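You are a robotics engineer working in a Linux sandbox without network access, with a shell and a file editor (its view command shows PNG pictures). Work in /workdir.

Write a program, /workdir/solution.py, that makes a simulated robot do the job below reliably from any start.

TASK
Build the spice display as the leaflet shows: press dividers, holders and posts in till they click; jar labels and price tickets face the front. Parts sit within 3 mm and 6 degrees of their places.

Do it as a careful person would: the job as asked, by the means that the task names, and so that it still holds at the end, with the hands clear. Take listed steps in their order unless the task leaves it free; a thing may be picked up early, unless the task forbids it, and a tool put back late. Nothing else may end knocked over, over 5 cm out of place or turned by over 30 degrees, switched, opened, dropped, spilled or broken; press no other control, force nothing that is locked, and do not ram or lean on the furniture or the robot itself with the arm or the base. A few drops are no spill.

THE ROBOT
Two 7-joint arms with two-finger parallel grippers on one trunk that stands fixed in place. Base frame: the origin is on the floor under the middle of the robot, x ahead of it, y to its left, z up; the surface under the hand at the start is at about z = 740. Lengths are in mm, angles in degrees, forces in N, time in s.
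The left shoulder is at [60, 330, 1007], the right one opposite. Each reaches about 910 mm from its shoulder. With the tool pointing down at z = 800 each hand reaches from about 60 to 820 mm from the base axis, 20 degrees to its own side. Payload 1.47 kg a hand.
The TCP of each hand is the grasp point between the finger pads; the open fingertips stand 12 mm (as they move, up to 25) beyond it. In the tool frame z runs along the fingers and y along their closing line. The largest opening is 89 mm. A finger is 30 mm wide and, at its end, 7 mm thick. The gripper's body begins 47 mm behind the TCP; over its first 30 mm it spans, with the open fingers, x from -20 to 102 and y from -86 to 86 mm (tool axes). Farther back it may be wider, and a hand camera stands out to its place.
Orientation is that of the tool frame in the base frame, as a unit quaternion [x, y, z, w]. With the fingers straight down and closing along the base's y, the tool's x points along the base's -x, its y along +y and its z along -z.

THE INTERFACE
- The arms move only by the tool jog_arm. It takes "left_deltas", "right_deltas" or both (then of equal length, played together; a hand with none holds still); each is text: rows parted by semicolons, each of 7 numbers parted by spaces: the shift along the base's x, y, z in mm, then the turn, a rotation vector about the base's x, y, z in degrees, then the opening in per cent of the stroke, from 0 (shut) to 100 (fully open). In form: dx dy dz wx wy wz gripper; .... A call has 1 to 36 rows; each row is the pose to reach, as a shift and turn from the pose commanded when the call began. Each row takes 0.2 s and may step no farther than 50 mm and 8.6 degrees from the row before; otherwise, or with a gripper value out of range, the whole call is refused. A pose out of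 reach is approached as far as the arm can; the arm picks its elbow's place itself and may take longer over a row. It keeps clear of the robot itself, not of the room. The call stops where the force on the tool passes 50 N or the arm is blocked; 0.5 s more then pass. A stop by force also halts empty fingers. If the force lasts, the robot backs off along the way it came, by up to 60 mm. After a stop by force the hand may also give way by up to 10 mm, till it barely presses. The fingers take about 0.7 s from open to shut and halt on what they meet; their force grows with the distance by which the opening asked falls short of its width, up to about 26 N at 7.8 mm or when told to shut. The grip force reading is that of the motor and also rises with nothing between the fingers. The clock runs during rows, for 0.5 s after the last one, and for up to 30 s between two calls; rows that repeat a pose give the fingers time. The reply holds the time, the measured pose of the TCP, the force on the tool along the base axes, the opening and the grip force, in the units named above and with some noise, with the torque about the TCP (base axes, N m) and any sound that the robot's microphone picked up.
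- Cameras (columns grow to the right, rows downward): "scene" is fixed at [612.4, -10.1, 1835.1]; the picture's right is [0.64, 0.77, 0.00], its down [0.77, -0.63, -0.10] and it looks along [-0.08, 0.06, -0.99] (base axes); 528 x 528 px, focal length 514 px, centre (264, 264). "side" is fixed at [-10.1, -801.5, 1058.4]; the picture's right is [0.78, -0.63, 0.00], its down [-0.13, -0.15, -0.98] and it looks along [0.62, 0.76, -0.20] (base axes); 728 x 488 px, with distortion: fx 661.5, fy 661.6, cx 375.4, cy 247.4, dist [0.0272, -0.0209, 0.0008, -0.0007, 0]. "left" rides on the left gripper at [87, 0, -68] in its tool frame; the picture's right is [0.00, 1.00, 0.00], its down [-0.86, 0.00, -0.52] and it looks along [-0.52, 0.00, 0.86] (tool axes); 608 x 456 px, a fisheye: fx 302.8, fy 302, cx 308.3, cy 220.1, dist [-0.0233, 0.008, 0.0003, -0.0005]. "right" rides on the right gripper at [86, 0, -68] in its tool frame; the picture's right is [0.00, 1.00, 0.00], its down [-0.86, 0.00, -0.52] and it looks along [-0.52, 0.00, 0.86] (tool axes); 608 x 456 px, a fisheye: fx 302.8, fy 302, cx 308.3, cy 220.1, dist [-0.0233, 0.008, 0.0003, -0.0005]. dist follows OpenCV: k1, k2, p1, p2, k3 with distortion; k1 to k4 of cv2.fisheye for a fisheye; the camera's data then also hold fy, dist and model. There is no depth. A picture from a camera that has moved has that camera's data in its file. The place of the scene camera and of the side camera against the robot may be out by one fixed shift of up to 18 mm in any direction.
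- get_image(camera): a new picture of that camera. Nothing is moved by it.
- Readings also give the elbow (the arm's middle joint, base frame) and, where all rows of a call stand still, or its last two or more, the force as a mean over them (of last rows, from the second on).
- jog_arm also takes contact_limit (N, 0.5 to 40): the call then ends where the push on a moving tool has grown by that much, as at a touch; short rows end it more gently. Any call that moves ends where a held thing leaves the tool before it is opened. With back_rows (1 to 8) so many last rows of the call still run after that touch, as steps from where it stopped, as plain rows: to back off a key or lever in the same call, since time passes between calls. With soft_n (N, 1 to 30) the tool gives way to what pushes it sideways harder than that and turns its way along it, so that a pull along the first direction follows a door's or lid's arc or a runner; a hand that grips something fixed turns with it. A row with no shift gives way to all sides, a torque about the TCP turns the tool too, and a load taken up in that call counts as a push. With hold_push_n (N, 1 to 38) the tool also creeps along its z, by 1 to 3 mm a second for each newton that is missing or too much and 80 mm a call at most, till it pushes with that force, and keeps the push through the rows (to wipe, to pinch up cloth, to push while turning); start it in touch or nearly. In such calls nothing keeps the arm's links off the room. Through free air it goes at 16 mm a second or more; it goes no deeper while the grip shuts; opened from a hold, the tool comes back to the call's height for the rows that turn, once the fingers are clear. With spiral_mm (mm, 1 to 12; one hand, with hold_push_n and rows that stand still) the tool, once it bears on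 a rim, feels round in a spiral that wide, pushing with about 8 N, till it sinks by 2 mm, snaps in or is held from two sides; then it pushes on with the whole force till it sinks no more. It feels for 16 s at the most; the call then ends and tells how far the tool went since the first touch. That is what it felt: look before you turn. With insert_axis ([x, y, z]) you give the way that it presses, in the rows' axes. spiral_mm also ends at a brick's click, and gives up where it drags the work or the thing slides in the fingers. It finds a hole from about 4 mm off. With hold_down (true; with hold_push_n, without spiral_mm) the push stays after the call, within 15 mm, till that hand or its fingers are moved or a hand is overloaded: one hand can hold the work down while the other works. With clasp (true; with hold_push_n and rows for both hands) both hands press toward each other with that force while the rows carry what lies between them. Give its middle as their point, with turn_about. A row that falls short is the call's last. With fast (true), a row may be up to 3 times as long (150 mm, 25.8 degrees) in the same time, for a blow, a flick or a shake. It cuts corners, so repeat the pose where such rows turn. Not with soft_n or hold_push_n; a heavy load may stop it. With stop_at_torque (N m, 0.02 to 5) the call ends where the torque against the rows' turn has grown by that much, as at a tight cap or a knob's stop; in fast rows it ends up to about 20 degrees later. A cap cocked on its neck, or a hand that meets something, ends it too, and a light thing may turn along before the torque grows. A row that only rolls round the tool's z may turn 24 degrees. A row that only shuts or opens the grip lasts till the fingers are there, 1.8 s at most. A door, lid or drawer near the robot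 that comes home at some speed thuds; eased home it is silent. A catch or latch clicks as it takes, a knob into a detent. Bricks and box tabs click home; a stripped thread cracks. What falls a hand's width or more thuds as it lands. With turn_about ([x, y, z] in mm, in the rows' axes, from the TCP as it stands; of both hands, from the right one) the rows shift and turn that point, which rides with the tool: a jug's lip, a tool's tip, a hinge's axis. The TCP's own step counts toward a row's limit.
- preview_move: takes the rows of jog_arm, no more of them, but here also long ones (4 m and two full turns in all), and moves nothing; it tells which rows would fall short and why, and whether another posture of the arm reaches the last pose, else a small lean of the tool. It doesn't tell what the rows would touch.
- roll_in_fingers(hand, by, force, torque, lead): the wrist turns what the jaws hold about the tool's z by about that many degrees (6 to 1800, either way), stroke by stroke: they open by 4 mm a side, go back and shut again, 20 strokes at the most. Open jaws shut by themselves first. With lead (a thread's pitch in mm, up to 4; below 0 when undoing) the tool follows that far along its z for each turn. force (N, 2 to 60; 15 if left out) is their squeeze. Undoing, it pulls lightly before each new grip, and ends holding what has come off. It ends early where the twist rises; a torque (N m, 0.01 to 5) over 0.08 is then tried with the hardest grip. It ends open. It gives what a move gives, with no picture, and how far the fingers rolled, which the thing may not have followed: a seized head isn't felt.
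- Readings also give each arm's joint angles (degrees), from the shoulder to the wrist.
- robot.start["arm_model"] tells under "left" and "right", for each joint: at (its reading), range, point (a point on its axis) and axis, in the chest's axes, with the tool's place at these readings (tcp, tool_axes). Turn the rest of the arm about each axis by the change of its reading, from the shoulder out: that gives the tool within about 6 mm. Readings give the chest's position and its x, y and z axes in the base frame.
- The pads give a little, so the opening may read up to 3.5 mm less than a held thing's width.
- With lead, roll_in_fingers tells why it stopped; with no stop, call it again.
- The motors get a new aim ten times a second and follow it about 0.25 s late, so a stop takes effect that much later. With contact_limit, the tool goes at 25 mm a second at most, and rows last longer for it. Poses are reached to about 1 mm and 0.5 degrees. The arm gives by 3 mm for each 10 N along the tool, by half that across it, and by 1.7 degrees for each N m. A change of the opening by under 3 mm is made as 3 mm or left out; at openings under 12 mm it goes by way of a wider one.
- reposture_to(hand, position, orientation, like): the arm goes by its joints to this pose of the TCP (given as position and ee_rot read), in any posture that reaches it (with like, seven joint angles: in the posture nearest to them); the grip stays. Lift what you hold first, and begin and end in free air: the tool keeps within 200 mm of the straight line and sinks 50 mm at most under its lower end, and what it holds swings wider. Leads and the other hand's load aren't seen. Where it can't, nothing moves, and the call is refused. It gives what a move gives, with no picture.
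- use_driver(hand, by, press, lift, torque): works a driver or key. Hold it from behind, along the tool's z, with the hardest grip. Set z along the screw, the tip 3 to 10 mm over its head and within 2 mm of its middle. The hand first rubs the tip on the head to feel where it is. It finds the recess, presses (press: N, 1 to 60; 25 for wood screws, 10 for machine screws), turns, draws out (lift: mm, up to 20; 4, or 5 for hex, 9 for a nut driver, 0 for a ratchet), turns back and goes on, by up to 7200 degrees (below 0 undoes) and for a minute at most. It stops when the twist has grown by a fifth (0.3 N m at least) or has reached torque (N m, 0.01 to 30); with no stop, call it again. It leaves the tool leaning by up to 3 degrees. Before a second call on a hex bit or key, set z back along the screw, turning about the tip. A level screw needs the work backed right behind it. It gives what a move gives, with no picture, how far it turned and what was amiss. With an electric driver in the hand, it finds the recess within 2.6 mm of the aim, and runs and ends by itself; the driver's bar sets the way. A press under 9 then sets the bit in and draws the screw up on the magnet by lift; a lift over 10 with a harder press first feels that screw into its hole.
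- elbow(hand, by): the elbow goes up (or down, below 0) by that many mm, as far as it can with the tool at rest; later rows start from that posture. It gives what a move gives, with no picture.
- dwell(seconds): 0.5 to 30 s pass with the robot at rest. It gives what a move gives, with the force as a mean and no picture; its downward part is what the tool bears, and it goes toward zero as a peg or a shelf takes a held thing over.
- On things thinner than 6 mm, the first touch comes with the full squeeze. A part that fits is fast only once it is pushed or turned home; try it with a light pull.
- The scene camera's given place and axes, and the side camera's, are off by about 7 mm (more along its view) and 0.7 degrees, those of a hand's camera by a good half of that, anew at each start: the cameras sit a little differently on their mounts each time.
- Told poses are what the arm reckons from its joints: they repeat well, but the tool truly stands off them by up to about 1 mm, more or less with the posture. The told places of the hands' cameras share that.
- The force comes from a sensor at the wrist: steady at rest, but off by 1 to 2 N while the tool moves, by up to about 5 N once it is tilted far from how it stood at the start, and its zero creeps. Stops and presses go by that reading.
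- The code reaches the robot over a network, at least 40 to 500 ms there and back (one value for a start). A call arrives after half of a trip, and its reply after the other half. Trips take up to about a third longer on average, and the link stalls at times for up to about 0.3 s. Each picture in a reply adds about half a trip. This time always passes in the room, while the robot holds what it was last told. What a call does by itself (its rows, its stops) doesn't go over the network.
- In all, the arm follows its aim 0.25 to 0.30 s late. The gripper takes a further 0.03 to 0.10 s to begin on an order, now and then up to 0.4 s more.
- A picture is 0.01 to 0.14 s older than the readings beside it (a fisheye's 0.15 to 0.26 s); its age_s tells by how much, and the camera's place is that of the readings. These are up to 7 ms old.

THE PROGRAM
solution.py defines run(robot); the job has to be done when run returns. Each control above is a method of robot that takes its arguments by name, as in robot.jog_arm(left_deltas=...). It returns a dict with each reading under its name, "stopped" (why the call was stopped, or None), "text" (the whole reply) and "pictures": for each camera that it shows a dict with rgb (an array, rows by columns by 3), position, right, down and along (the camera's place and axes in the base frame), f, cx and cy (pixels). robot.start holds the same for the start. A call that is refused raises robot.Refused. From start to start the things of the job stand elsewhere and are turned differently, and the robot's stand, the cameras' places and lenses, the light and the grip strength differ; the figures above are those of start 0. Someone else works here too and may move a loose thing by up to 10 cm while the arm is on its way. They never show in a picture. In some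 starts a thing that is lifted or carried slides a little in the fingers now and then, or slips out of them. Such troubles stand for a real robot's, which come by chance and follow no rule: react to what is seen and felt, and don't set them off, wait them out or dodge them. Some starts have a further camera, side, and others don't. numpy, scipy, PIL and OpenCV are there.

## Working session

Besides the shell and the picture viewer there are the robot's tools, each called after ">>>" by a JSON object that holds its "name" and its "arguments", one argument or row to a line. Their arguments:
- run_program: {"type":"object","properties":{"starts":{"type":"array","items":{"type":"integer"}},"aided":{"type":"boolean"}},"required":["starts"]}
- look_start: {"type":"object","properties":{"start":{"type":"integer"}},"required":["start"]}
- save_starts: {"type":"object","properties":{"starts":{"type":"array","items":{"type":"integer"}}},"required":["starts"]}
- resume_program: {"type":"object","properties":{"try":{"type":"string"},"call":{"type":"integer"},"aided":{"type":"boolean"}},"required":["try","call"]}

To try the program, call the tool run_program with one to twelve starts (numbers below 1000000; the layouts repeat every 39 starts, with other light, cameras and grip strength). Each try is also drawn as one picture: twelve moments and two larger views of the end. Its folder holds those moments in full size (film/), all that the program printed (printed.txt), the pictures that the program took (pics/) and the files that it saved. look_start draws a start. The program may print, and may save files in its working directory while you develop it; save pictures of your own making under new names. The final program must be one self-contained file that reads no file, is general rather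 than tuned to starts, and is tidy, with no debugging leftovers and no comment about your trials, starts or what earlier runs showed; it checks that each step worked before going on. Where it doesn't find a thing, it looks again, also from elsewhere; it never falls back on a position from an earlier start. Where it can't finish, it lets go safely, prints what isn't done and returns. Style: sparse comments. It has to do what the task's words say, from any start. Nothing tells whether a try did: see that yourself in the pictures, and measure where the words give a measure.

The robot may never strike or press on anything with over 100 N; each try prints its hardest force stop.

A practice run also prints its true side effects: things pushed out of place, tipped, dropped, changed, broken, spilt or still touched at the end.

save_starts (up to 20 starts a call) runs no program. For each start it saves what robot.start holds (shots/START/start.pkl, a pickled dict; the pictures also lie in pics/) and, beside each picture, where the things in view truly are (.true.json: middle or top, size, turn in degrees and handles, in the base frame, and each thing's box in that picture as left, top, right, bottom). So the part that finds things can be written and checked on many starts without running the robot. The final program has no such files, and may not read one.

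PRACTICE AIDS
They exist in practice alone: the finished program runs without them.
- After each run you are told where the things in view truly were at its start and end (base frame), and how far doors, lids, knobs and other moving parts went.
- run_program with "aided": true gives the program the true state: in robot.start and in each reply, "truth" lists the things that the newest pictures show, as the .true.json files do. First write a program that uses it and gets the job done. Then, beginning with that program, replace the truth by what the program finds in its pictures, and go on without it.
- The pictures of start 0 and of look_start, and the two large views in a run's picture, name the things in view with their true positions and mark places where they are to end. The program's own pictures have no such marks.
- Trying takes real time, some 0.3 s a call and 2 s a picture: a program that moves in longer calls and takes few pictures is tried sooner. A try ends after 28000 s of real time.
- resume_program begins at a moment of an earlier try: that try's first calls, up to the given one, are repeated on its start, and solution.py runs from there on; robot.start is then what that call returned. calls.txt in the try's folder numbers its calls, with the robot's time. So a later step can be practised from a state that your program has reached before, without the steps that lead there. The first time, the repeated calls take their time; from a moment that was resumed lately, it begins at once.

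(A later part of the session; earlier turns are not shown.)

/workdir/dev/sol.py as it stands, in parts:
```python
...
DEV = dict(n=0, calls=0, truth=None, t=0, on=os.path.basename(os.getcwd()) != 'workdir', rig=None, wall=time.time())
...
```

>>> {"name": "run_program", "arguments": {
  "starts": [84,90,92,93,94,95,98,99]
}}

```text
start 84: the program ran to its end; ended at 1704 s after 648 calls; force stops 0; side effects: none; picture: runs/024_start84/film.png
truly, at the start (base frame, mm): header sign middle [614.0, -140.0, 779.0], turned -90.0 degrees; red price ticket middle [448.0, 380.0, 770.0], turned -90.0 degrees; chilli flake jar middle [648.0, 460.0, 794.0], turned -76.0 degrees; chilli flake jar middle [548.0, 540.0, 794.0], turned -112.0 degrees; yellow price ticket middle [448.0, 540.0, 770.0], turned -90.0 degrees; five spice jar middle [648.0, 380.0, 794.0], turned -82.0 degrees; five spice jar middle [548.0, 460.0, 794.0], turned -65.0 degrees; green price ticket middle [448.0, 460.0, 770.0], turned -90.0 degrees; green pepper jar middle [648.0, 540.0, 794.0], turned -100.0 degrees; green pepper jar middle [548.0, 380.0, 794.0], turned -107.0 degrees; lane divider middle [468.0, -62.0, 768.0], turned -90.0 degrees; lane divider middle [468.0, -114.0, 768.0], turned -90.0 degrees; lane divider middle [468.0, -166.0, 768.0], turned -90.0 degrees; lane divider middle [468.0, -218.0, 768.0], turned -90.0 degrees; ticket holder middle [563.0, -58.0, 758.0], turned -90.0 degrees; ticket holder middle [563.0, -140.0, 758.0], turned -90.0 degrees
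truly, at the end (base frame, mm): header sign middle [637.0, 160.0, 901.0], turned -90.0 degrees; red price ticket middle [499.0, 218.0, 780.0], turned -90.0 degrees; chilli flake jar middle [589.0, 218.0, 800.0], turned -90.0 degrees; chilli flake jar middle [538.0, 218.0, 800.0], turned -90.0 degrees; yellow price ticket middle [499.0, 160.0, 780.0], turned -90.0 degrees; five spice jar middle [537.0, 160.0, 800.0], turned -90.0 degrees; five spice jar middle [589.0, 160.0, 800.0], turned -90.0 degrees; green price ticket middle [498.0, 103.0, 776.0], turned -90.0 degrees; green pepper jar middle [589.0, 103.0, 800.0], turned -89.0 degrees; green pepper jar middle [537.0, 102.0, 800.0], turned -90.0 degrees; lane divider middle [560.0, 247.0, 774.0], turned -90.0 degrees; lane divider middle [560.0, 189.0, 774.0], turned -90.0 degrees; lane divider middle [560.0, 131.0, 774.0], turned -90.0 degrees; lane divider middle [560.0, 73.0, 774.0], turned -90.0 degrees; ticket holder middle [498.0, 218.0, 764.0], turned -90.0 degrees; ticket holder middle [498.0, 161.0, 764.0], turned -90.0 degrees
Not done: holder 3 the fingers did not close on the holder (0.0 mm)
The display is built.

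start 90: the program ran to its end; ended at 1165 s after 446 calls; force stops 0; side effects: none; picture: runs/024_start90/film.png
truly, at the start (base frame, mm): header sign middle [614.0, -340.0, 779.0], turned -90.0 degrees; red price ticket middle [448.0, 180.0, 770.0], turned -90.0 degrees; chilli flake jar middle [648.0, 260.0, 794.0], turned -76.0 degrees; chilli flake jar middle [548.0, 340.0, 794.0], turned -112.0 degrees; yellow price ticket middle [448.0, 340.0, 770.0], turned -90.0 degrees; five spice jar middle [648.0, 180.0, 794.0], turned -82.0 degrees; five spice jar middle [548.0, 260.0, 794.0], turned -65.0 degrees; green price ticket middle [448.0, 260.0, 770.0], turned -90.0 degrees; green pepper jar middle [648.0, 340.0, 794.0], turned -100.0 degrees; green pepper jar middle [548.0, 180.0, 794.0], turned -107.0 degrees; lane divider middle [468.0, -262.0, 768.0], turned -90.0 degrees; lane divider middle [468.0, -314.0, 768.0], turned -90.0 degrees; lane divider middle [468.0, -366.0, 768.0], turned -90.0 degrees; lane divider middle [468.0, -418.0, 768.0], turned -90.0 degrees; ticket holder middle [563.0, -258.0, 758.0], turned -90.0 degrees; ticket holder middle [563.0, -340.0, 758.0], turned -90.0 degrees
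truly, at the end (base frame, mm): header sign middle [636.0, -40.0, 901.0], turned -90.0 degrees; red price ticket middle [499.0, 19.0, 780.0], turned -90.0 degrees; chilli flake jar middle [590.0, 18.0, 800.0], turned -90.0 degrees; chilli flake jar middle [537.0, 19.0, 800.0], turned -90.0 degrees; yellow price ticket middle [499.0, -40.0, 780.0], turned -90.0 degrees; five spice jar middle [537.0, -40.0, 800.0], turned -90.0 degrees; five spice jar middle [589.0, -40.0, 800.0], turned -91.0 degrees; green price ticket middle [499.0, -98.0, 780.0], turned -90.0 degrees; green pepper jar middle [538.0, -98.0, 800.0], turned -90.0 degrees; green pepper jar middle [590.0, -98.0, 800.0], turned -89.0 degrees; lane divider middle [560.0, 47.0, 774.0], turned -90.0 degrees; lane divider middle [560.0, -11.0, 774.0], turned -90.0 degrees; lane divider middle [560.0, -69.0, 774.0], turned -90.0 degrees; lane divider middle [560.0, -127.0, 774.0], turned -90.0 degrees; ticket holder middle [498.0, -39.0, 764.0], turned -90.0 degrees; ticket holder middle [498.0, 19.0, 764.0], turned -90.0 degrees
The display is built.

start 92: the program ran to its end; ended at 1496 s after 582 calls; force stops 0; side effects: none; picture: runs/024_start92/film.png
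truly, at the start (base frame, mm): header sign middle [664.0, -240.0, 779.0], turned -90.0 degrees; red price ticket middle [498.0, 280.0, 770.0], turned -90.0 degrees; chilli flake jar middle [698.0, 360.0, 794.0], turned -76.0 degrees; chilli flake jar middle [598.0, 440.0, 794.0], turned -112.0 degrees; yellow price ticket middle [498.0, 440.0, 770.0], turned -90.0 degrees; five spice jar middle [698.0, 280.0, 794.0], turned -82.0 degrees; five spice jar middle [598.0, 360.0, 794.0], turned -65.0 degrees; green price ticket middle [498.0, 360.0, 770.0], turned -90.0 degrees; green pepper jar middle [698.0, 440.0, 794.0], turned -100.0 degrees; green pepper jar middle [598.0, 280.0, 794.0], turned -107.0 degrees; lane divider middle [518.0, -162.0, 768.0], turned -90.0 degrees; lane divider middle [518.0, -214.0, 768.0], turned -90.0 degrees; lane divider middle [518.0, -266.0, 768.0], turned -90.0 degrees; lane divider middle [518.0, -318.0, 768.0], turned -90.0 degrees; ticket holder middle [613.0, -158.0, 758.0], turned -90.0 degrees; ticket holder middle [656.0, -391.0, 746.0], turned -176.0 degrees
truly, at the end (base frame, mm): header sign middle [686.0, 60.0, 901.0], turned -90.0 degrees; red price ticket middle [549.0, 118.0, 780.0], turned -90.0 degrees; chilli flake jar middle [587.0, 118.0, 800.0], turned -91.0 degrees; chilli flake jar middle [639.0, 117.0, 800.0], turned -92.0 degrees; yellow price ticket middle [549.0, 60.0, 780.0], turned -90.0 degrees; five spice jar middle [639.0, 60.0, 800.0], turned -90.0 degrees; five spice jar middle [588.0, 60.0, 800.0], turned -91.0 degrees; green price ticket middle [510.0, 32.0, 741.0], turned -95.0 degrees; green pepper jar middle [640.0, 3.0, 800.0], turned -90.0 degrees; green pepper jar middle [587.0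, 2.0, 800.0], turned -90.0 degrees; lane divider middle [610.0, 147.0, 774.0], turned -90.0 degrees; lane divider middle [610.0, 89.0, 774.0], turned -90.0 degrees; lane divider middle [610.0, 31.0, 774.0], turned -90.0 degrees; lane divider middle [610.0, -27.0, 774.0], turned -90.0 degrees; ticket holder middle [548.0, 119.0, 764.0], turned -90.0 degrees; ticket holder middle [548.0, 2.0, 764.0], turned 90.0 degrees
Not done: green ticket dev step limit
The display is built.

start 93: the program ran to its end; ended at 1121 s after 444 calls; force stops 0; side effects: none; picture: runs/024_start93/film.png
truly, at the start (base frame, mm): header sign middle [664.0, -240.0, 779.0], turned -90.0 degrees; red price ticket middle [498.0, 280.0, 770.0], turned -90.0 degrees; chilli flake jar middle [698.0, 360.0, 794.0], turned -76.0 degrees; chilli flake jar middle [598.0, 440.0, 794.0], turned -112.0 degrees; yellow price ticket middle [498.0, 440.0, 770.0], turned -90.0 degrees; five spice jar middle [698.0, 280.0, 794.0], turned -82.0 degrees; five spice jar middle [598.0, 360.0, 794.0], turned -65.0 degrees; green price ticket middle [498.0, 360.0, 770.0], turned -90.0 degrees; green pepper jar middle [698.0, 440.0, 794.0], turned -100.0 degrees; green pepper jar middle [598.0, 280.0, 794.0], turned -107.0 degrees; lane divider middle [518.0, -162.0, 768.0], turned -90.0 degrees; lane divider middle [518.0, -214.0, 768.0], turned -90.0 degrees; lane divider middle [518.0, -266.0, 768.0], turned -90.0 degrees; lane divider middle [518.0, -318.0, 768.0], turned -90.0 degrees; ticket holder middle [613.0, -158.0, 758.0], turned -90.0 degrees; ticket holder middle [613.0, -240.0, 758.0], turned -90.0 degrees
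truly, at the end (base frame, mm): header sign middle [686.0, 61.0, 901.0], turned -90.0 degrees; red price ticket middle [549.0, 119.0, 780.0], turned -90.0 degrees; chilli flake jar middle [639.0, 118.0, 800.0], turned -91.0 degrees; chilli flake jar middle [587.0, 118.0, 800.0], turned -90.0 degrees; yellow price ticket middle [549.0, 60.0, 780.0], turned -90.0 degrees; five spice jar middle [588.0, 60.0, 800.0], turned -90.0 degrees; five spice jar middle [640.0, 60.0, 800.0], turned -90.0 degrees; green price ticket middle [549.0, 2.0, 780.0], turned -90.0 degrees; green pepper jar middle [588.0, 2.0, 800.0], turned -90.0 degrees; green pepper jar middle [639.0, 2.0, 800.0], turned -90.0 degrees; lane divider middle [610.0, 147.0, 774.0], turned -90.0 degrees; lane divider middle [610.0, 89.0, 774.0], turned -90.0 degrees; lane divider middle [610.0, 31.0, 774.0], turned -90.0 degrees; lane divider middle [610.0, -27.0, 774.0], turned -90.0 degrees; ticket holder middle [548.0, 61.0, 764.0], turned -90.0 degrees; ticket holder middle [548.0, 119.0, 764.0], turned -90.0 degrees
The display is built.

start 94: the program ran to its end; ended at 1171 s after 463 calls; force stops 0; side effects: none; picture: runs/024_start94/film.png
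truly, at the start (base frame, mm): header sign middle [614.0, -290.0, 779.0], turned -90.0 degrees; red price ticket middle [440.0, 228.0, 770.0], turned -87.0 degrees; chilli flake jar middle [636.0, 318.0, 794.0], turned -73.0 degrees; chilli flake jar middle [532.0, 393.0, 794.0], turned -109.0 degrees; yellow price ticket middle [432.0, 388.0, 770.0], turned -87.0 degrees; five spice jar middle [640.0, 238.0, 794.0], turned -79.0 degrees; five spice jar middle [536.0, 313.0, 794.0], turned -62.0 degrees; green price ticket middle [436.0, 308.0, 770.0], turned -87.0 degrees; green pepper jar middle [650.0, 415.0, 794.0], turned 36.0 degrees; green pepper jar middle [540.0, 233.0, 794.0], turned -104.0 degrees; lane divider middle [468.0, -212.0, 768.0], turned -90.0 degrees; lane divider middle [468.0, -264.0, 768.0], turned -90.0 degrees; lane divider middle [468.0, -316.0, 768.0], turned -90.0 degrees; lane divider middle [468.0, -368.0, 768.0], turned -90.0 degrees; ticket holder middle [563.0, -208.0, 758.0], turned -90.0 degrees; ticket holder middle [563.0, -290.0, 758.0], turned -90.0 degrees
truly, at the end (base frame, mm): header sign middle [636.0, 11.0, 901.0], turned -90.0 degrees; red price ticket middle [499.0, 68.0, 780.0], turned -91.0 degrees; chilli flake jar middle [537.0, 68.0, 800.0], turned -90.0 degrees; chilli flake jar middle [589.0, 69.0, 800.0], turned -90.0 degrees; yellow price ticket middle [498.0, 10.0, 780.0], turned -90.0 degrees; five spice jar middle [537.0, 11.0, 800.0], turned -90.0 degrees; five spice jar middle [589.0, 10.0, 800.0], turned -90.0 degrees; green price ticket middle [498.0, -48.0, 780.0], turned -90.0 degrees; green pepper jar middle [537.0, -47.0, 800.0], turned -90.0 degrees; green pepper jar middle [589.0,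 -49.0, 800.0], turned -90.0 degrees; lane divider middle [560.0, 97.0, 774.0], turned -90.0 degrees; lane divider middle [560.0, 39.0, 774.0], turned -90.0 degrees; lane divider middle [560.0, -19.0, 774.0], turned -90.0 degrees; lane divider middle [560.0, -77.0, 774.0], turned -90.0 degrees; ticket holder middle [498.0, 11.0, 764.0], turned -90.0 degrees; ticket holder middle [499.0, 68.0, 764.0], turned -90.0 degrees
The display is built.

start 95: the program ran to its end; ended at 1137 s after 434 calls; force stops 0; side effects: none; picture: runs/024_start95/film.png
truly, at the start (base frame, mm): header sign middle [614.0, -290.0, 779.0], turned -90.0 degrees; red price ticket middle [454.0, 228.0, 770.0], turned -87.0 degrees; chilli flake jar middle [649.0, 320.0, 794.0], turned -73.0 degrees; chilli flake jar middle [544.0, 394.0, 794.0], turned -109.0 degrees; yellow price ticket middle [445.0, 388.0, 770.0], turned -87.0 degrees; five spice jar middle [653.0, 240.0, 794.0], turned -79.0 degrees; five spice jar middle [549.0, 314.0, 794.0], turned -62.0 degrees; green price ticket middle [449.0, 308.0, 770.0], turned -87.0 degrees; green pepper jar middle [644.0, 400.0, 794.0], turned -97.0 degrees; green pepper jar middle [553.0, 234.0, 794.0], turned -104.0 degrees; lane divider middle [468.0, -212.0, 768.0], turned -90.0 degrees; lane divider middle [468.0, -264.0, 768.0], turned -90.0 degrees; lane divider middle [468.0, -316.0, 768.0], turned -90.0 degrees; lane divider middle [468.0, -368.0, 768.0], turned -90.0 degrees; ticket holder middle [563.0, -208.0, 758.0], turned -90.0 degrees; ticket holder middle [563.0, -290.0, 758.0], turned -90.0 degrees
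truly, at the end (base frame, mm): header sign middle [636.0, 10.0, 901.0], turned -90.0 degrees; red price ticket middle [499.0, 68.0, 780.0], turned -90.0 degrees; chilli flake jar middle [538.0, 68.0, 800.0], turned -90.0 degrees; chilli flake jar middle [589.0, 68.0, 800.0], turned -90.0 degrees; yellow price ticket middle [499.0, 10.0, 780.0], turned -90.0 degrees; five spice jar middle [537.0, 10.0, 800.0], turned -89.0 degrees; five spice jar middle [590.0, 10.0, 800.0], turned -91.0 degrees; green price ticket middle [499.0, -48.0, 780.0], turned -90.0 degrees; green pepper jar middle [537.0, -48.0, 800.0], turned -90.0 degrees; green pepper jar middle [589.0, -48.0, 800.0], turned -90.0 degrees; lane divider middle [560.0, 97.0, 774.0], turned -90.0 degrees; lane divider middle [560.0, 39.0, 774.0], turned -90.0 degrees; lane divider middle [560.0, -19.0, 774.0], turned -90.0 degrees; lane divider middle [560.0, -77.0, 774.0], turned -90.0 degrees; ticket holder middle [498.0, 11.0, 764.0], turned -90.0 degrees; ticket holder middle [498.0, 69.0, 764.0], turned -90.0 degrees
The display is built.

start 98: the program ran to its end; ended at 1275 s after 463 calls; force stops 0; side effects: none; picture: runs/024_start98/film.png
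truly, at the start (base frame, mm): header sign middle [623.0, -329.0, 779.0], turned -87.0 degrees; red price ticket middle [446.0, 229.0, 770.0], turned -87.0 degrees; chilli flake jar middle [642.0, 318.0, 794.0], turned -73.0 degrees; chilli flake jar middle [538.0, 394.0, 794.0], turned -109.0 degrees; yellow price ticket middle [438.0, 389.0, 770.0], turned -87.0 degrees; five spice jar middle [646.0, 239.0, 794.0], turned -79.0 degrees; five spice jar middle [542.0, 314.0, 794.0], turned -62.0 degrees; green price ticket middle [442.0, 309.0, 770.0], turned -87.0 degrees; green pepper jar middle [649.0, 416.0, 794.0], turned 1.0 degrees; green pepper jar middle [546.0, 234.0, 794.0], turned -104.0 degrees; lane divider middle [468.0, -212.0, 768.0], turned -90.0 degrees; lane divider middle [468.0, -264.0, 768.0], turned -90.0 degrees; lane divider middle [468.0, -316.0, 768.0], turned -90.0 degrees; lane divider middle [468.0, -368.0, 768.0], turned -90.0 degrees; ticket holder middle [563.0, -208.0, 758.0], turned -90.0 degrees; ticket holder middle [563.0, -290.0, 758.0], turned -90.0 degrees
truly, at the end (base frame, mm): header sign middle [636.0, 10.0, 901.0], turned -90.0 degrees; red price ticket middle [499.0, 68.0, 780.0], turned -90.0 degrees; chilli flake jar middle [590.0, 68.0, 800.0], turned -91.0 degrees; chilli flake jar middle [537.0, 68.0, 800.0], turned -89.0 degrees; yellow price ticket middle [498.0, 10.0, 780.0], turned -90.0 degrees; five spice jar middle [537.0, 10.0, 800.0], turned -90.0 degrees; five spice jar middle [589.0, 10.0, 800.0], turned -91.0 degrees; green price ticket middle [498.0, -48.0, 780.0], turned -90.0 degrees; green pepper jar middle [538.0, -47.0, 800.0], turned -90.0 degrees; green pepper jar middle [590.0, -47.0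, 800.0], turned -90.0 degrees; lane divider middle [560.0, 97.0, 774.0], turned -90.0 degrees; lane divider middle [560.0, 39.0, 774.0], turned -90.0 degrees; lane divider middle [560.0, -19.0, 774.0], turned -90.0 degrees; lane divider middle [560.0, -77.0, 774.0], turned -90.0 degrees; ticket holder middle [498.0, 69.0, 764.0], turned -90.0 degrees; ticket holder middle [498.0, 11.0, 764.0], turned -90.0 degrees
The display is built.

start 99: the program ran to its end; ended at 1174 s after 472 calls; force stops 0; side effects: none; picture: runs/024_start99/film.png
truly, at the start (base frame, mm): header sign middle [692.0, -354.0, 749.0], turned 23.0 degrees; red price ticket middle [448.0, 330.0, 770.0], turned -90.0 degrees; chilli flake jar middle [648.0, 410.0, 794.0], turned -76.0 degrees; chilli flake jar middle [548.0, 490.0, 794.0], turned -112.0 degrees; yellow price ticket middle [448.0, 490.0, 770.0], turned -90.0 degrees; five spice jar middle [648.0, 330.0, 794.0], turned -82.0 degrees; five spice jar middle [548.0, 410.0, 794.0], turned -65.0 degrees; green price ticket middle [448.0, 410.0, 770.0], turned -90.0 degrees; green pepper jar middle [657.0, 484.0, 794.0], turned -69.0 degrees; green pepper jar middle [548.0, 330.0, 794.0], turned -107.0 degrees; lane divider middle [468.0, -112.0, 768.0], turned -90.0 degrees; lane divider middle [468.0, -164.0, 768.0], turned -90.0 degrees; lane divider middle [468.0, -216.0, 768.0], turned -90.0 degrees; lane divider middle [468.0, -268.0, 768.0], turned -90.0 degrees; ticket holder middle [563.0, -108.0, 758.0], turned -90.0 degrees; ticket holder middle [563.0, -190.0, 758.0], turned -90.0 degrees
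truly, at the end (base frame, mm): header sign middle [636.0, 111.0, 901.0], turned 90.0 degrees; red price ticket middle [499.0, 168.0, 780.0], turned -90.0 degrees; chilli flake jar middle [537.0, 168.0, 800.0], turned -91.0 degrees; chilli flake jar middle [590.0, 168.0, 800.0], turned -90.0 degrees; yellow price ticket middle [498.0, 110.0, 780.0], turned -90.0 degrees; five spice jar middle [537.0, 111.0, 800.0], turned -90.0 degrees; five spice jar middle [589.0, 110.0, 800.0], turned -90.0 degrees; green price ticket middle [499.0, 52.0, 780.0], turned -90.0 degrees; green pepper jar middle [590.0, 52.0, 800.0], turned -90.0 degrees; green pepper jar middle [537.0, 52.0, 800.0], turned -90.0 degrees; lane divider middle [560.0, 197.0, 774.0], turned -90.0 degrees; lane divider middle [560.0, 139.0, 774.0], turned -90.0 degrees; lane divider middle [560.0, 81.0, 774.0], turned -90.0 degrees; lane divider middle [560.0, 23.0, 774.0], turned -90.0 degrees; ticket holder middle [498.0, 168.0, 764.0], turned -90.0 degrees; ticket holder middle [498.0, 110.0, 764.0], turned -90.0 degrees
The display is built.
```

```bash
cd /workdir
grep -n "STEP holder 3" runs/024_start84/log.txt; awk '/STEP holder 3/{f=1} f{print} /STEP red/{if(f)exit}' runs/024_start84/log.txt | cut -c1-200 | head -60; grep -n -i "holder" runs/024_start84/log.txt | head -12 | cut -c1-200
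```

```text
771:STEP holder 3 588.2 220 86.47 979.0
STEP holder 3 588.2 220 86.47 979.0
plan holder (599.2 -282.5 746.0 y36.9 t90.0) 9.08 right (572.1 -302.8 766.8 y-143 t15) 60 left (498.8 102.1 788.2 y90 t0) 25
  #221 t590 jog r (498.6 161.1 826.8 y-90 t0) F[-0.1 -0.3  0. ] g60.0 q[35, 47, 21, 74, -17, 62, -33]   
  #222 t597 jog r (571.9 -303.0 804.9 y-143 t15) F[-0.2  0.5  0. ] g60.0 q[4, 29, 3, 104, -10, 61, -25]   
  #223 view 49 right eye [ 651. -242.  841.]
fit holder (599.2 -282.5 746.0 y36.9 t90.0) (598.6 -283.2 746.2 y37.0 t90.0) 0.64 1152.54 [49]
sight holder (598.6 -283.2 746.2 y37.0 t90.0) 0.64 1152.54 0.94 0.0011914476 1.1
fit holder (598.6 -283.2 746.2 y37.0 t90.0) (598.8 -282.8 746.5 y37.2 t90.0) 0.7 2752.26 [15, 16, 17, 49]
sight holder (598.8 -282.8 746.5 y37.2 t90.0) 0.7 2752.26 0.93 0.0098906895 1.15
  #224 t598 jog r (571.9 -303.0 805.0 y-143 t15) F[-0.1  0.5  0. ] g64.0 q[4, 29, 3, 104, -10, 61, -25]   
  #225 t599 jog r (571.2 -304.2 805.0 y-143 t15) F[-0.1  0.2  0.7] g64.0 q[4, 29, 3, 104, -10, 61, -25]   
  #226 t602 jog r (571.9 -304.0 767.5 y-143 t15) F[-0.2 -0.1  0.2] g64.0 q[4, 33, 2, 104, -11, 56, -24] 7  
  #227 t603 jog r (572.2 -303.8 767.6 y-143 t15) F[-0.1 -0.4  0.8] g0.0 q[4, 33, 2, 104, -11, 56, -24]   
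  #228 t605 jog r (571.9 -303.2 767.5 y-143 t15) F[ 0.1 -0.1  0. ] g63.6 q[4, 33, 2, 104, -11, 56, -24]   
  #229 t606 jog r (571.0 -303.3 804.8 y-143 t15) F[-0.2  0.2  0. ] g63.6 q[4, 29, 3, 104, -10, 60, -25]   
TROUBLE the fingers did not close on the holder (0.0 mm)
  #230 t612 jog l (492.4 380.7 1007.3 y168 t9) F[0.3 0.1 0.3] g25.2 q[-31, -7, 28, 118, -6, 71, -14]   
  #231 t613 jog l (499.8 400.2 1017.1 y-180 t0) F[0.2 0.1 0.4] g25.2 q[-34, -7, 24, 115, 3, 71, -11]   
  #232 t614 rep l (499.6 400.3 1016.7 y-180 t0) F[0.4 0.4 0.4] g25.2 q[-11, -6, 2, 115, 0, 71, -9]   
  #233 t618 jog r (499.8 -400.5 1016.9 y-180 t0) F[0.  0.1 0.2] g63.6 q[-4, -6, -5, 115, 0, 71, -9]   
  #234 t624 jog r (624.1 -302.1 945.6 y-27 t20) F[0. 0. 0.] g63.6 q[-9, 36, 12, 69, 2, 93, -151]   
  #235 view 50 right eye [ 569. -275. 1032.]
  #236 t626 jog r (566.6 -235.6 939.8 y-62 t10) F[0.  0.3 0. ] g63.6 q[6, 8, 9, 112, -13, 58, -97]   
  #237 view 51 right eye [ 521. -151.  985.]
  #238 t632 jog r (555.0 -291.3 939.4 y129 t10) F[ 0.1  0.  -0.1] g64.0 q[8, 11, -7, 107, 10, 68, 47]   
  #239 t635 jog r (548.3 -322.2 939.4 y38 t10) F[0.4 0.1 0. ] g63.6 q[10, 0, -11, 124, 8, 48, 136]   
  #240 view 52 right eye [ 473. -382.  984.]
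  #241 t640 jog r (620.3 -292.4 946.9 y168 t0) F[-0.2  0.  -0.2] g63.6 q[6, 19, -2, 96, 1, 65, 16]   
  #242 view 53 right eye [ 706. -310. 1007.]
fit holder (599.5 -283.5 747.4 y36.6 t90.2) (599.1 -282.6 747.2 y36.8 t90.3) 0.79 2145.6 [50, 51, 52, 53]
sight holder (599.1 -282.6 747.2 y36.8 t90.3) 0.79 2145.6 0.93 0.004049934 1.25
fit holder (583.5 -292.6 747.3 y-144.7 t89.9) (583.4 -294.1 747.0 y-143.1 t89.7) 0.6 2280.32 [50, 51, 52, 53]
sight holder (583.4 -294.1 747.0 y-143.1 t89.7) 0.6 2280.32 0.89 0.038264304 1.02
fit holder (491.2 -495.0 767.4 y61.8 t89.8) (492.1 -496.3 767.6 y60.5 t89.8) 0.36 1086.41 [50, 51, 52, 53]
sight holder (492.1 -496.3 767.6 y60.5 t89.8) 0.36 1086.41 0.85 0.9376382 0.21
fit holder (506.8 -499.6 767.4 y-115.8 t90.1) (506.3 -499.3 767.4 y-116.0 t90.3) 0.31 1150.36 [50, 51, 52, 53]
sight holder (506.3 -499.3 767.4 y-116.0 t90.3) 0.31 1150.36 0.84 0.94394493 0.16
fit holder (586.9 -462.9 767.8 y88.2 t90.1) (587.5 -462.6 767.7 y88.2 t90.2) 0.31 1511.55 [50, 51, 52, 53]
sight holder (587.5 -462.6 767.7 y88.2 t90.2) 0.31 1511.55 0.6 0.7003425 0.19
fit holder (583.5 -292.6 747.4 y-144.7 t89.8) (583.4 -294.1 747.0 y-143.1 t89.6) 0.6 2280.67 [50, 51, 52, 53]
sight holder (583.4 -294.1 747.0 y-143.1 t89.6) 0.6 2280.67 0.89 0.038160842 1.02
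fit holder (599.5 -283.3 747.5 y36.6 t90.4) (599.1 -282.6 747.2 y36.7 t90.5) 0.79 2155.85 [50, 51, 52, 53]
sight holder (599.1 -282.6 747.2 y36.7 t90.5) 0.79 2155.85 0.93 0.004040862 1.25
fit holder (590.6 -288.4 758.3 y-108.0 t179.6) (591.1 -287.9 757.4 y-70.1 t179.6) 0.51 1429.73 [50, 51, 52, 53]
sight holder (591.1 -287.9 757.4 y-70.1 t179.6) 0.51 1429.73 0.88 0.15725079 0.84
fit holder (590.6 -289.0 742.7 y40.4 t0.2) (591.9 -287.9 743.0 y37.2 t0.4) 0.48 2102.96 [50, 51, 52, 53]
sight holder (591.9 -287.9 743.0 y37.2 t0.4) 0.48 2102.96 0.84 0.13230811 0.81
fit holder (587.8 -289.2 759.9 y-179.9 t90.3) (586.1 -288.4 759.8 y-178.8 t90.1) 0.36 1397.55 [50, 51, 52, 53]
sight holder (586.1 -288.4 759.8 y-178.8 t90.1) 0.36 1397.55 0.63 0.24057598 0.52
fit holder (580.7 -275.7 760.5 y57.6 t90.7) (580.8 -276.3 760.4 y57.1 t90.7) 0.37 1360.01 [50, 51, 52, 53]
sight holder (580.8 -276.3 760.4 y57.1 t90.7) 0.37 1360.01 0.66 0.28699562 0.52
fit holder (598.8 -282.8 746.5 y37.2 t90.0) (599.1 -282.6 747.1 y36.8 t90.3) 0.79 2155.06 [50, 51, 52, 53]
sight holder (599.1 -282.6 747.1 y36.8 t90.3) 0.79 2155.06 0.93 0.004039791 1.25
fit holder (498.8 102.1 758.2 y0.2 t0.0) (503.5 104.2 760.4 y1.1 t0.7) 0.72 290.88 [50, 51, 52, 53]
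sight holder (503.5 104.2 760.4 y1.1 t0.7) 0.72 290.88 0.42 0.0 0.88
fit holder (598.8 -282.8 746.5 y37.2 t90.0) (599.1 -282.6 747.1 y36.8 t90.3) 0.79 2155.06 [50, 51, 52, 53]
sight holder (599.1 -282.6 747.1 y36.8 t90.3) 0.79 2155.06 0.93 0.004039791 1.25
fit holder (598.8 -282.8 745.9 y37.2 t90.0) (599.1 -282.6 747.0 y36.8 t90.2) 0.79 2154.74 [50, 51, 52, 53]
sight holder (599.1 -282.6 747.0 y36.8 t90.2) 0.79 2154.74 0.93 0.004039991 1.25
fit holder (599.4 -283.6 749.3 y33.4 t102.7) (599.3 -282.4 747.7 y36.3 t95.1) 0.76 2118.68 [50, 51, 52, 53]
277:fit holder (562.8 -57.4 752.2 y0.1 t0.0) (562.8 -57.4 752.3 y0.0 t0.0) 0.78 1773.77 [14, 15, 16, 17]
278:sight holder (562.8 -57.4 752.3 y0.0 t0.0) 0.78 1773.77 0.83 0.037215345 1.16
279:fit holder (562.9 -139.4 752.2 y0.1 t0.0) (562.9 -139.3 752.2 y0.1 t0.0) 0.78 1998.96 [14, 15, 16, 17]
280:sight holder (562.9 -139.3 752.2 y0.1 t0.0) 0.78 1998.96 0.86 0.0 1.2
281:fit holder (563.0 -221.4 752.2 y0.1 t0.0) (563.6 -221.3 752.2 y0.1 t0.0) 0.25 1963.72 [14, 15, 16, 17]
282:sight holder (563.6 -221.3 752.2 y0.1 t0.0) 0.25 1963.72 -0.89 0.032996304 -0.22
283:fit holder (601.1 -284.0 746.2 y36.1 t89.7) (599.1 -282.5 746.4 y36.8 t89.8) 0.77 1912.98 [14, 15, 16, 17]
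284:sight holder (599.1 -282.5 746.4 y36.8 t89.8) 0.77 1912.98 0.91 0.014166999 1.21
285:fit holder (585.0 -291.8 746.8 y-147.6 t90.2) (583.5 -294.0 746.6 y-143.5 t90.1) 0.59 1690.23 [14, 15, 16, 17]
286:sight holder (583.5 -294.0 746.6 y-143.5 t90.1) 0.59 1690.23 0.87 0.03280657 1.0
287:fit holder (522.0 -479.8 761.1 y-104.6 t179.7) (522.2 -480.6 761.4 y-121.2 t179.7) 0.31 911.68 [14, 15, 16, 17]
288:sight holder (522.2 -480.6 761.4 y-121.2 t179.7) 0.31 911.68 0.75 0.9231017 0.11
```

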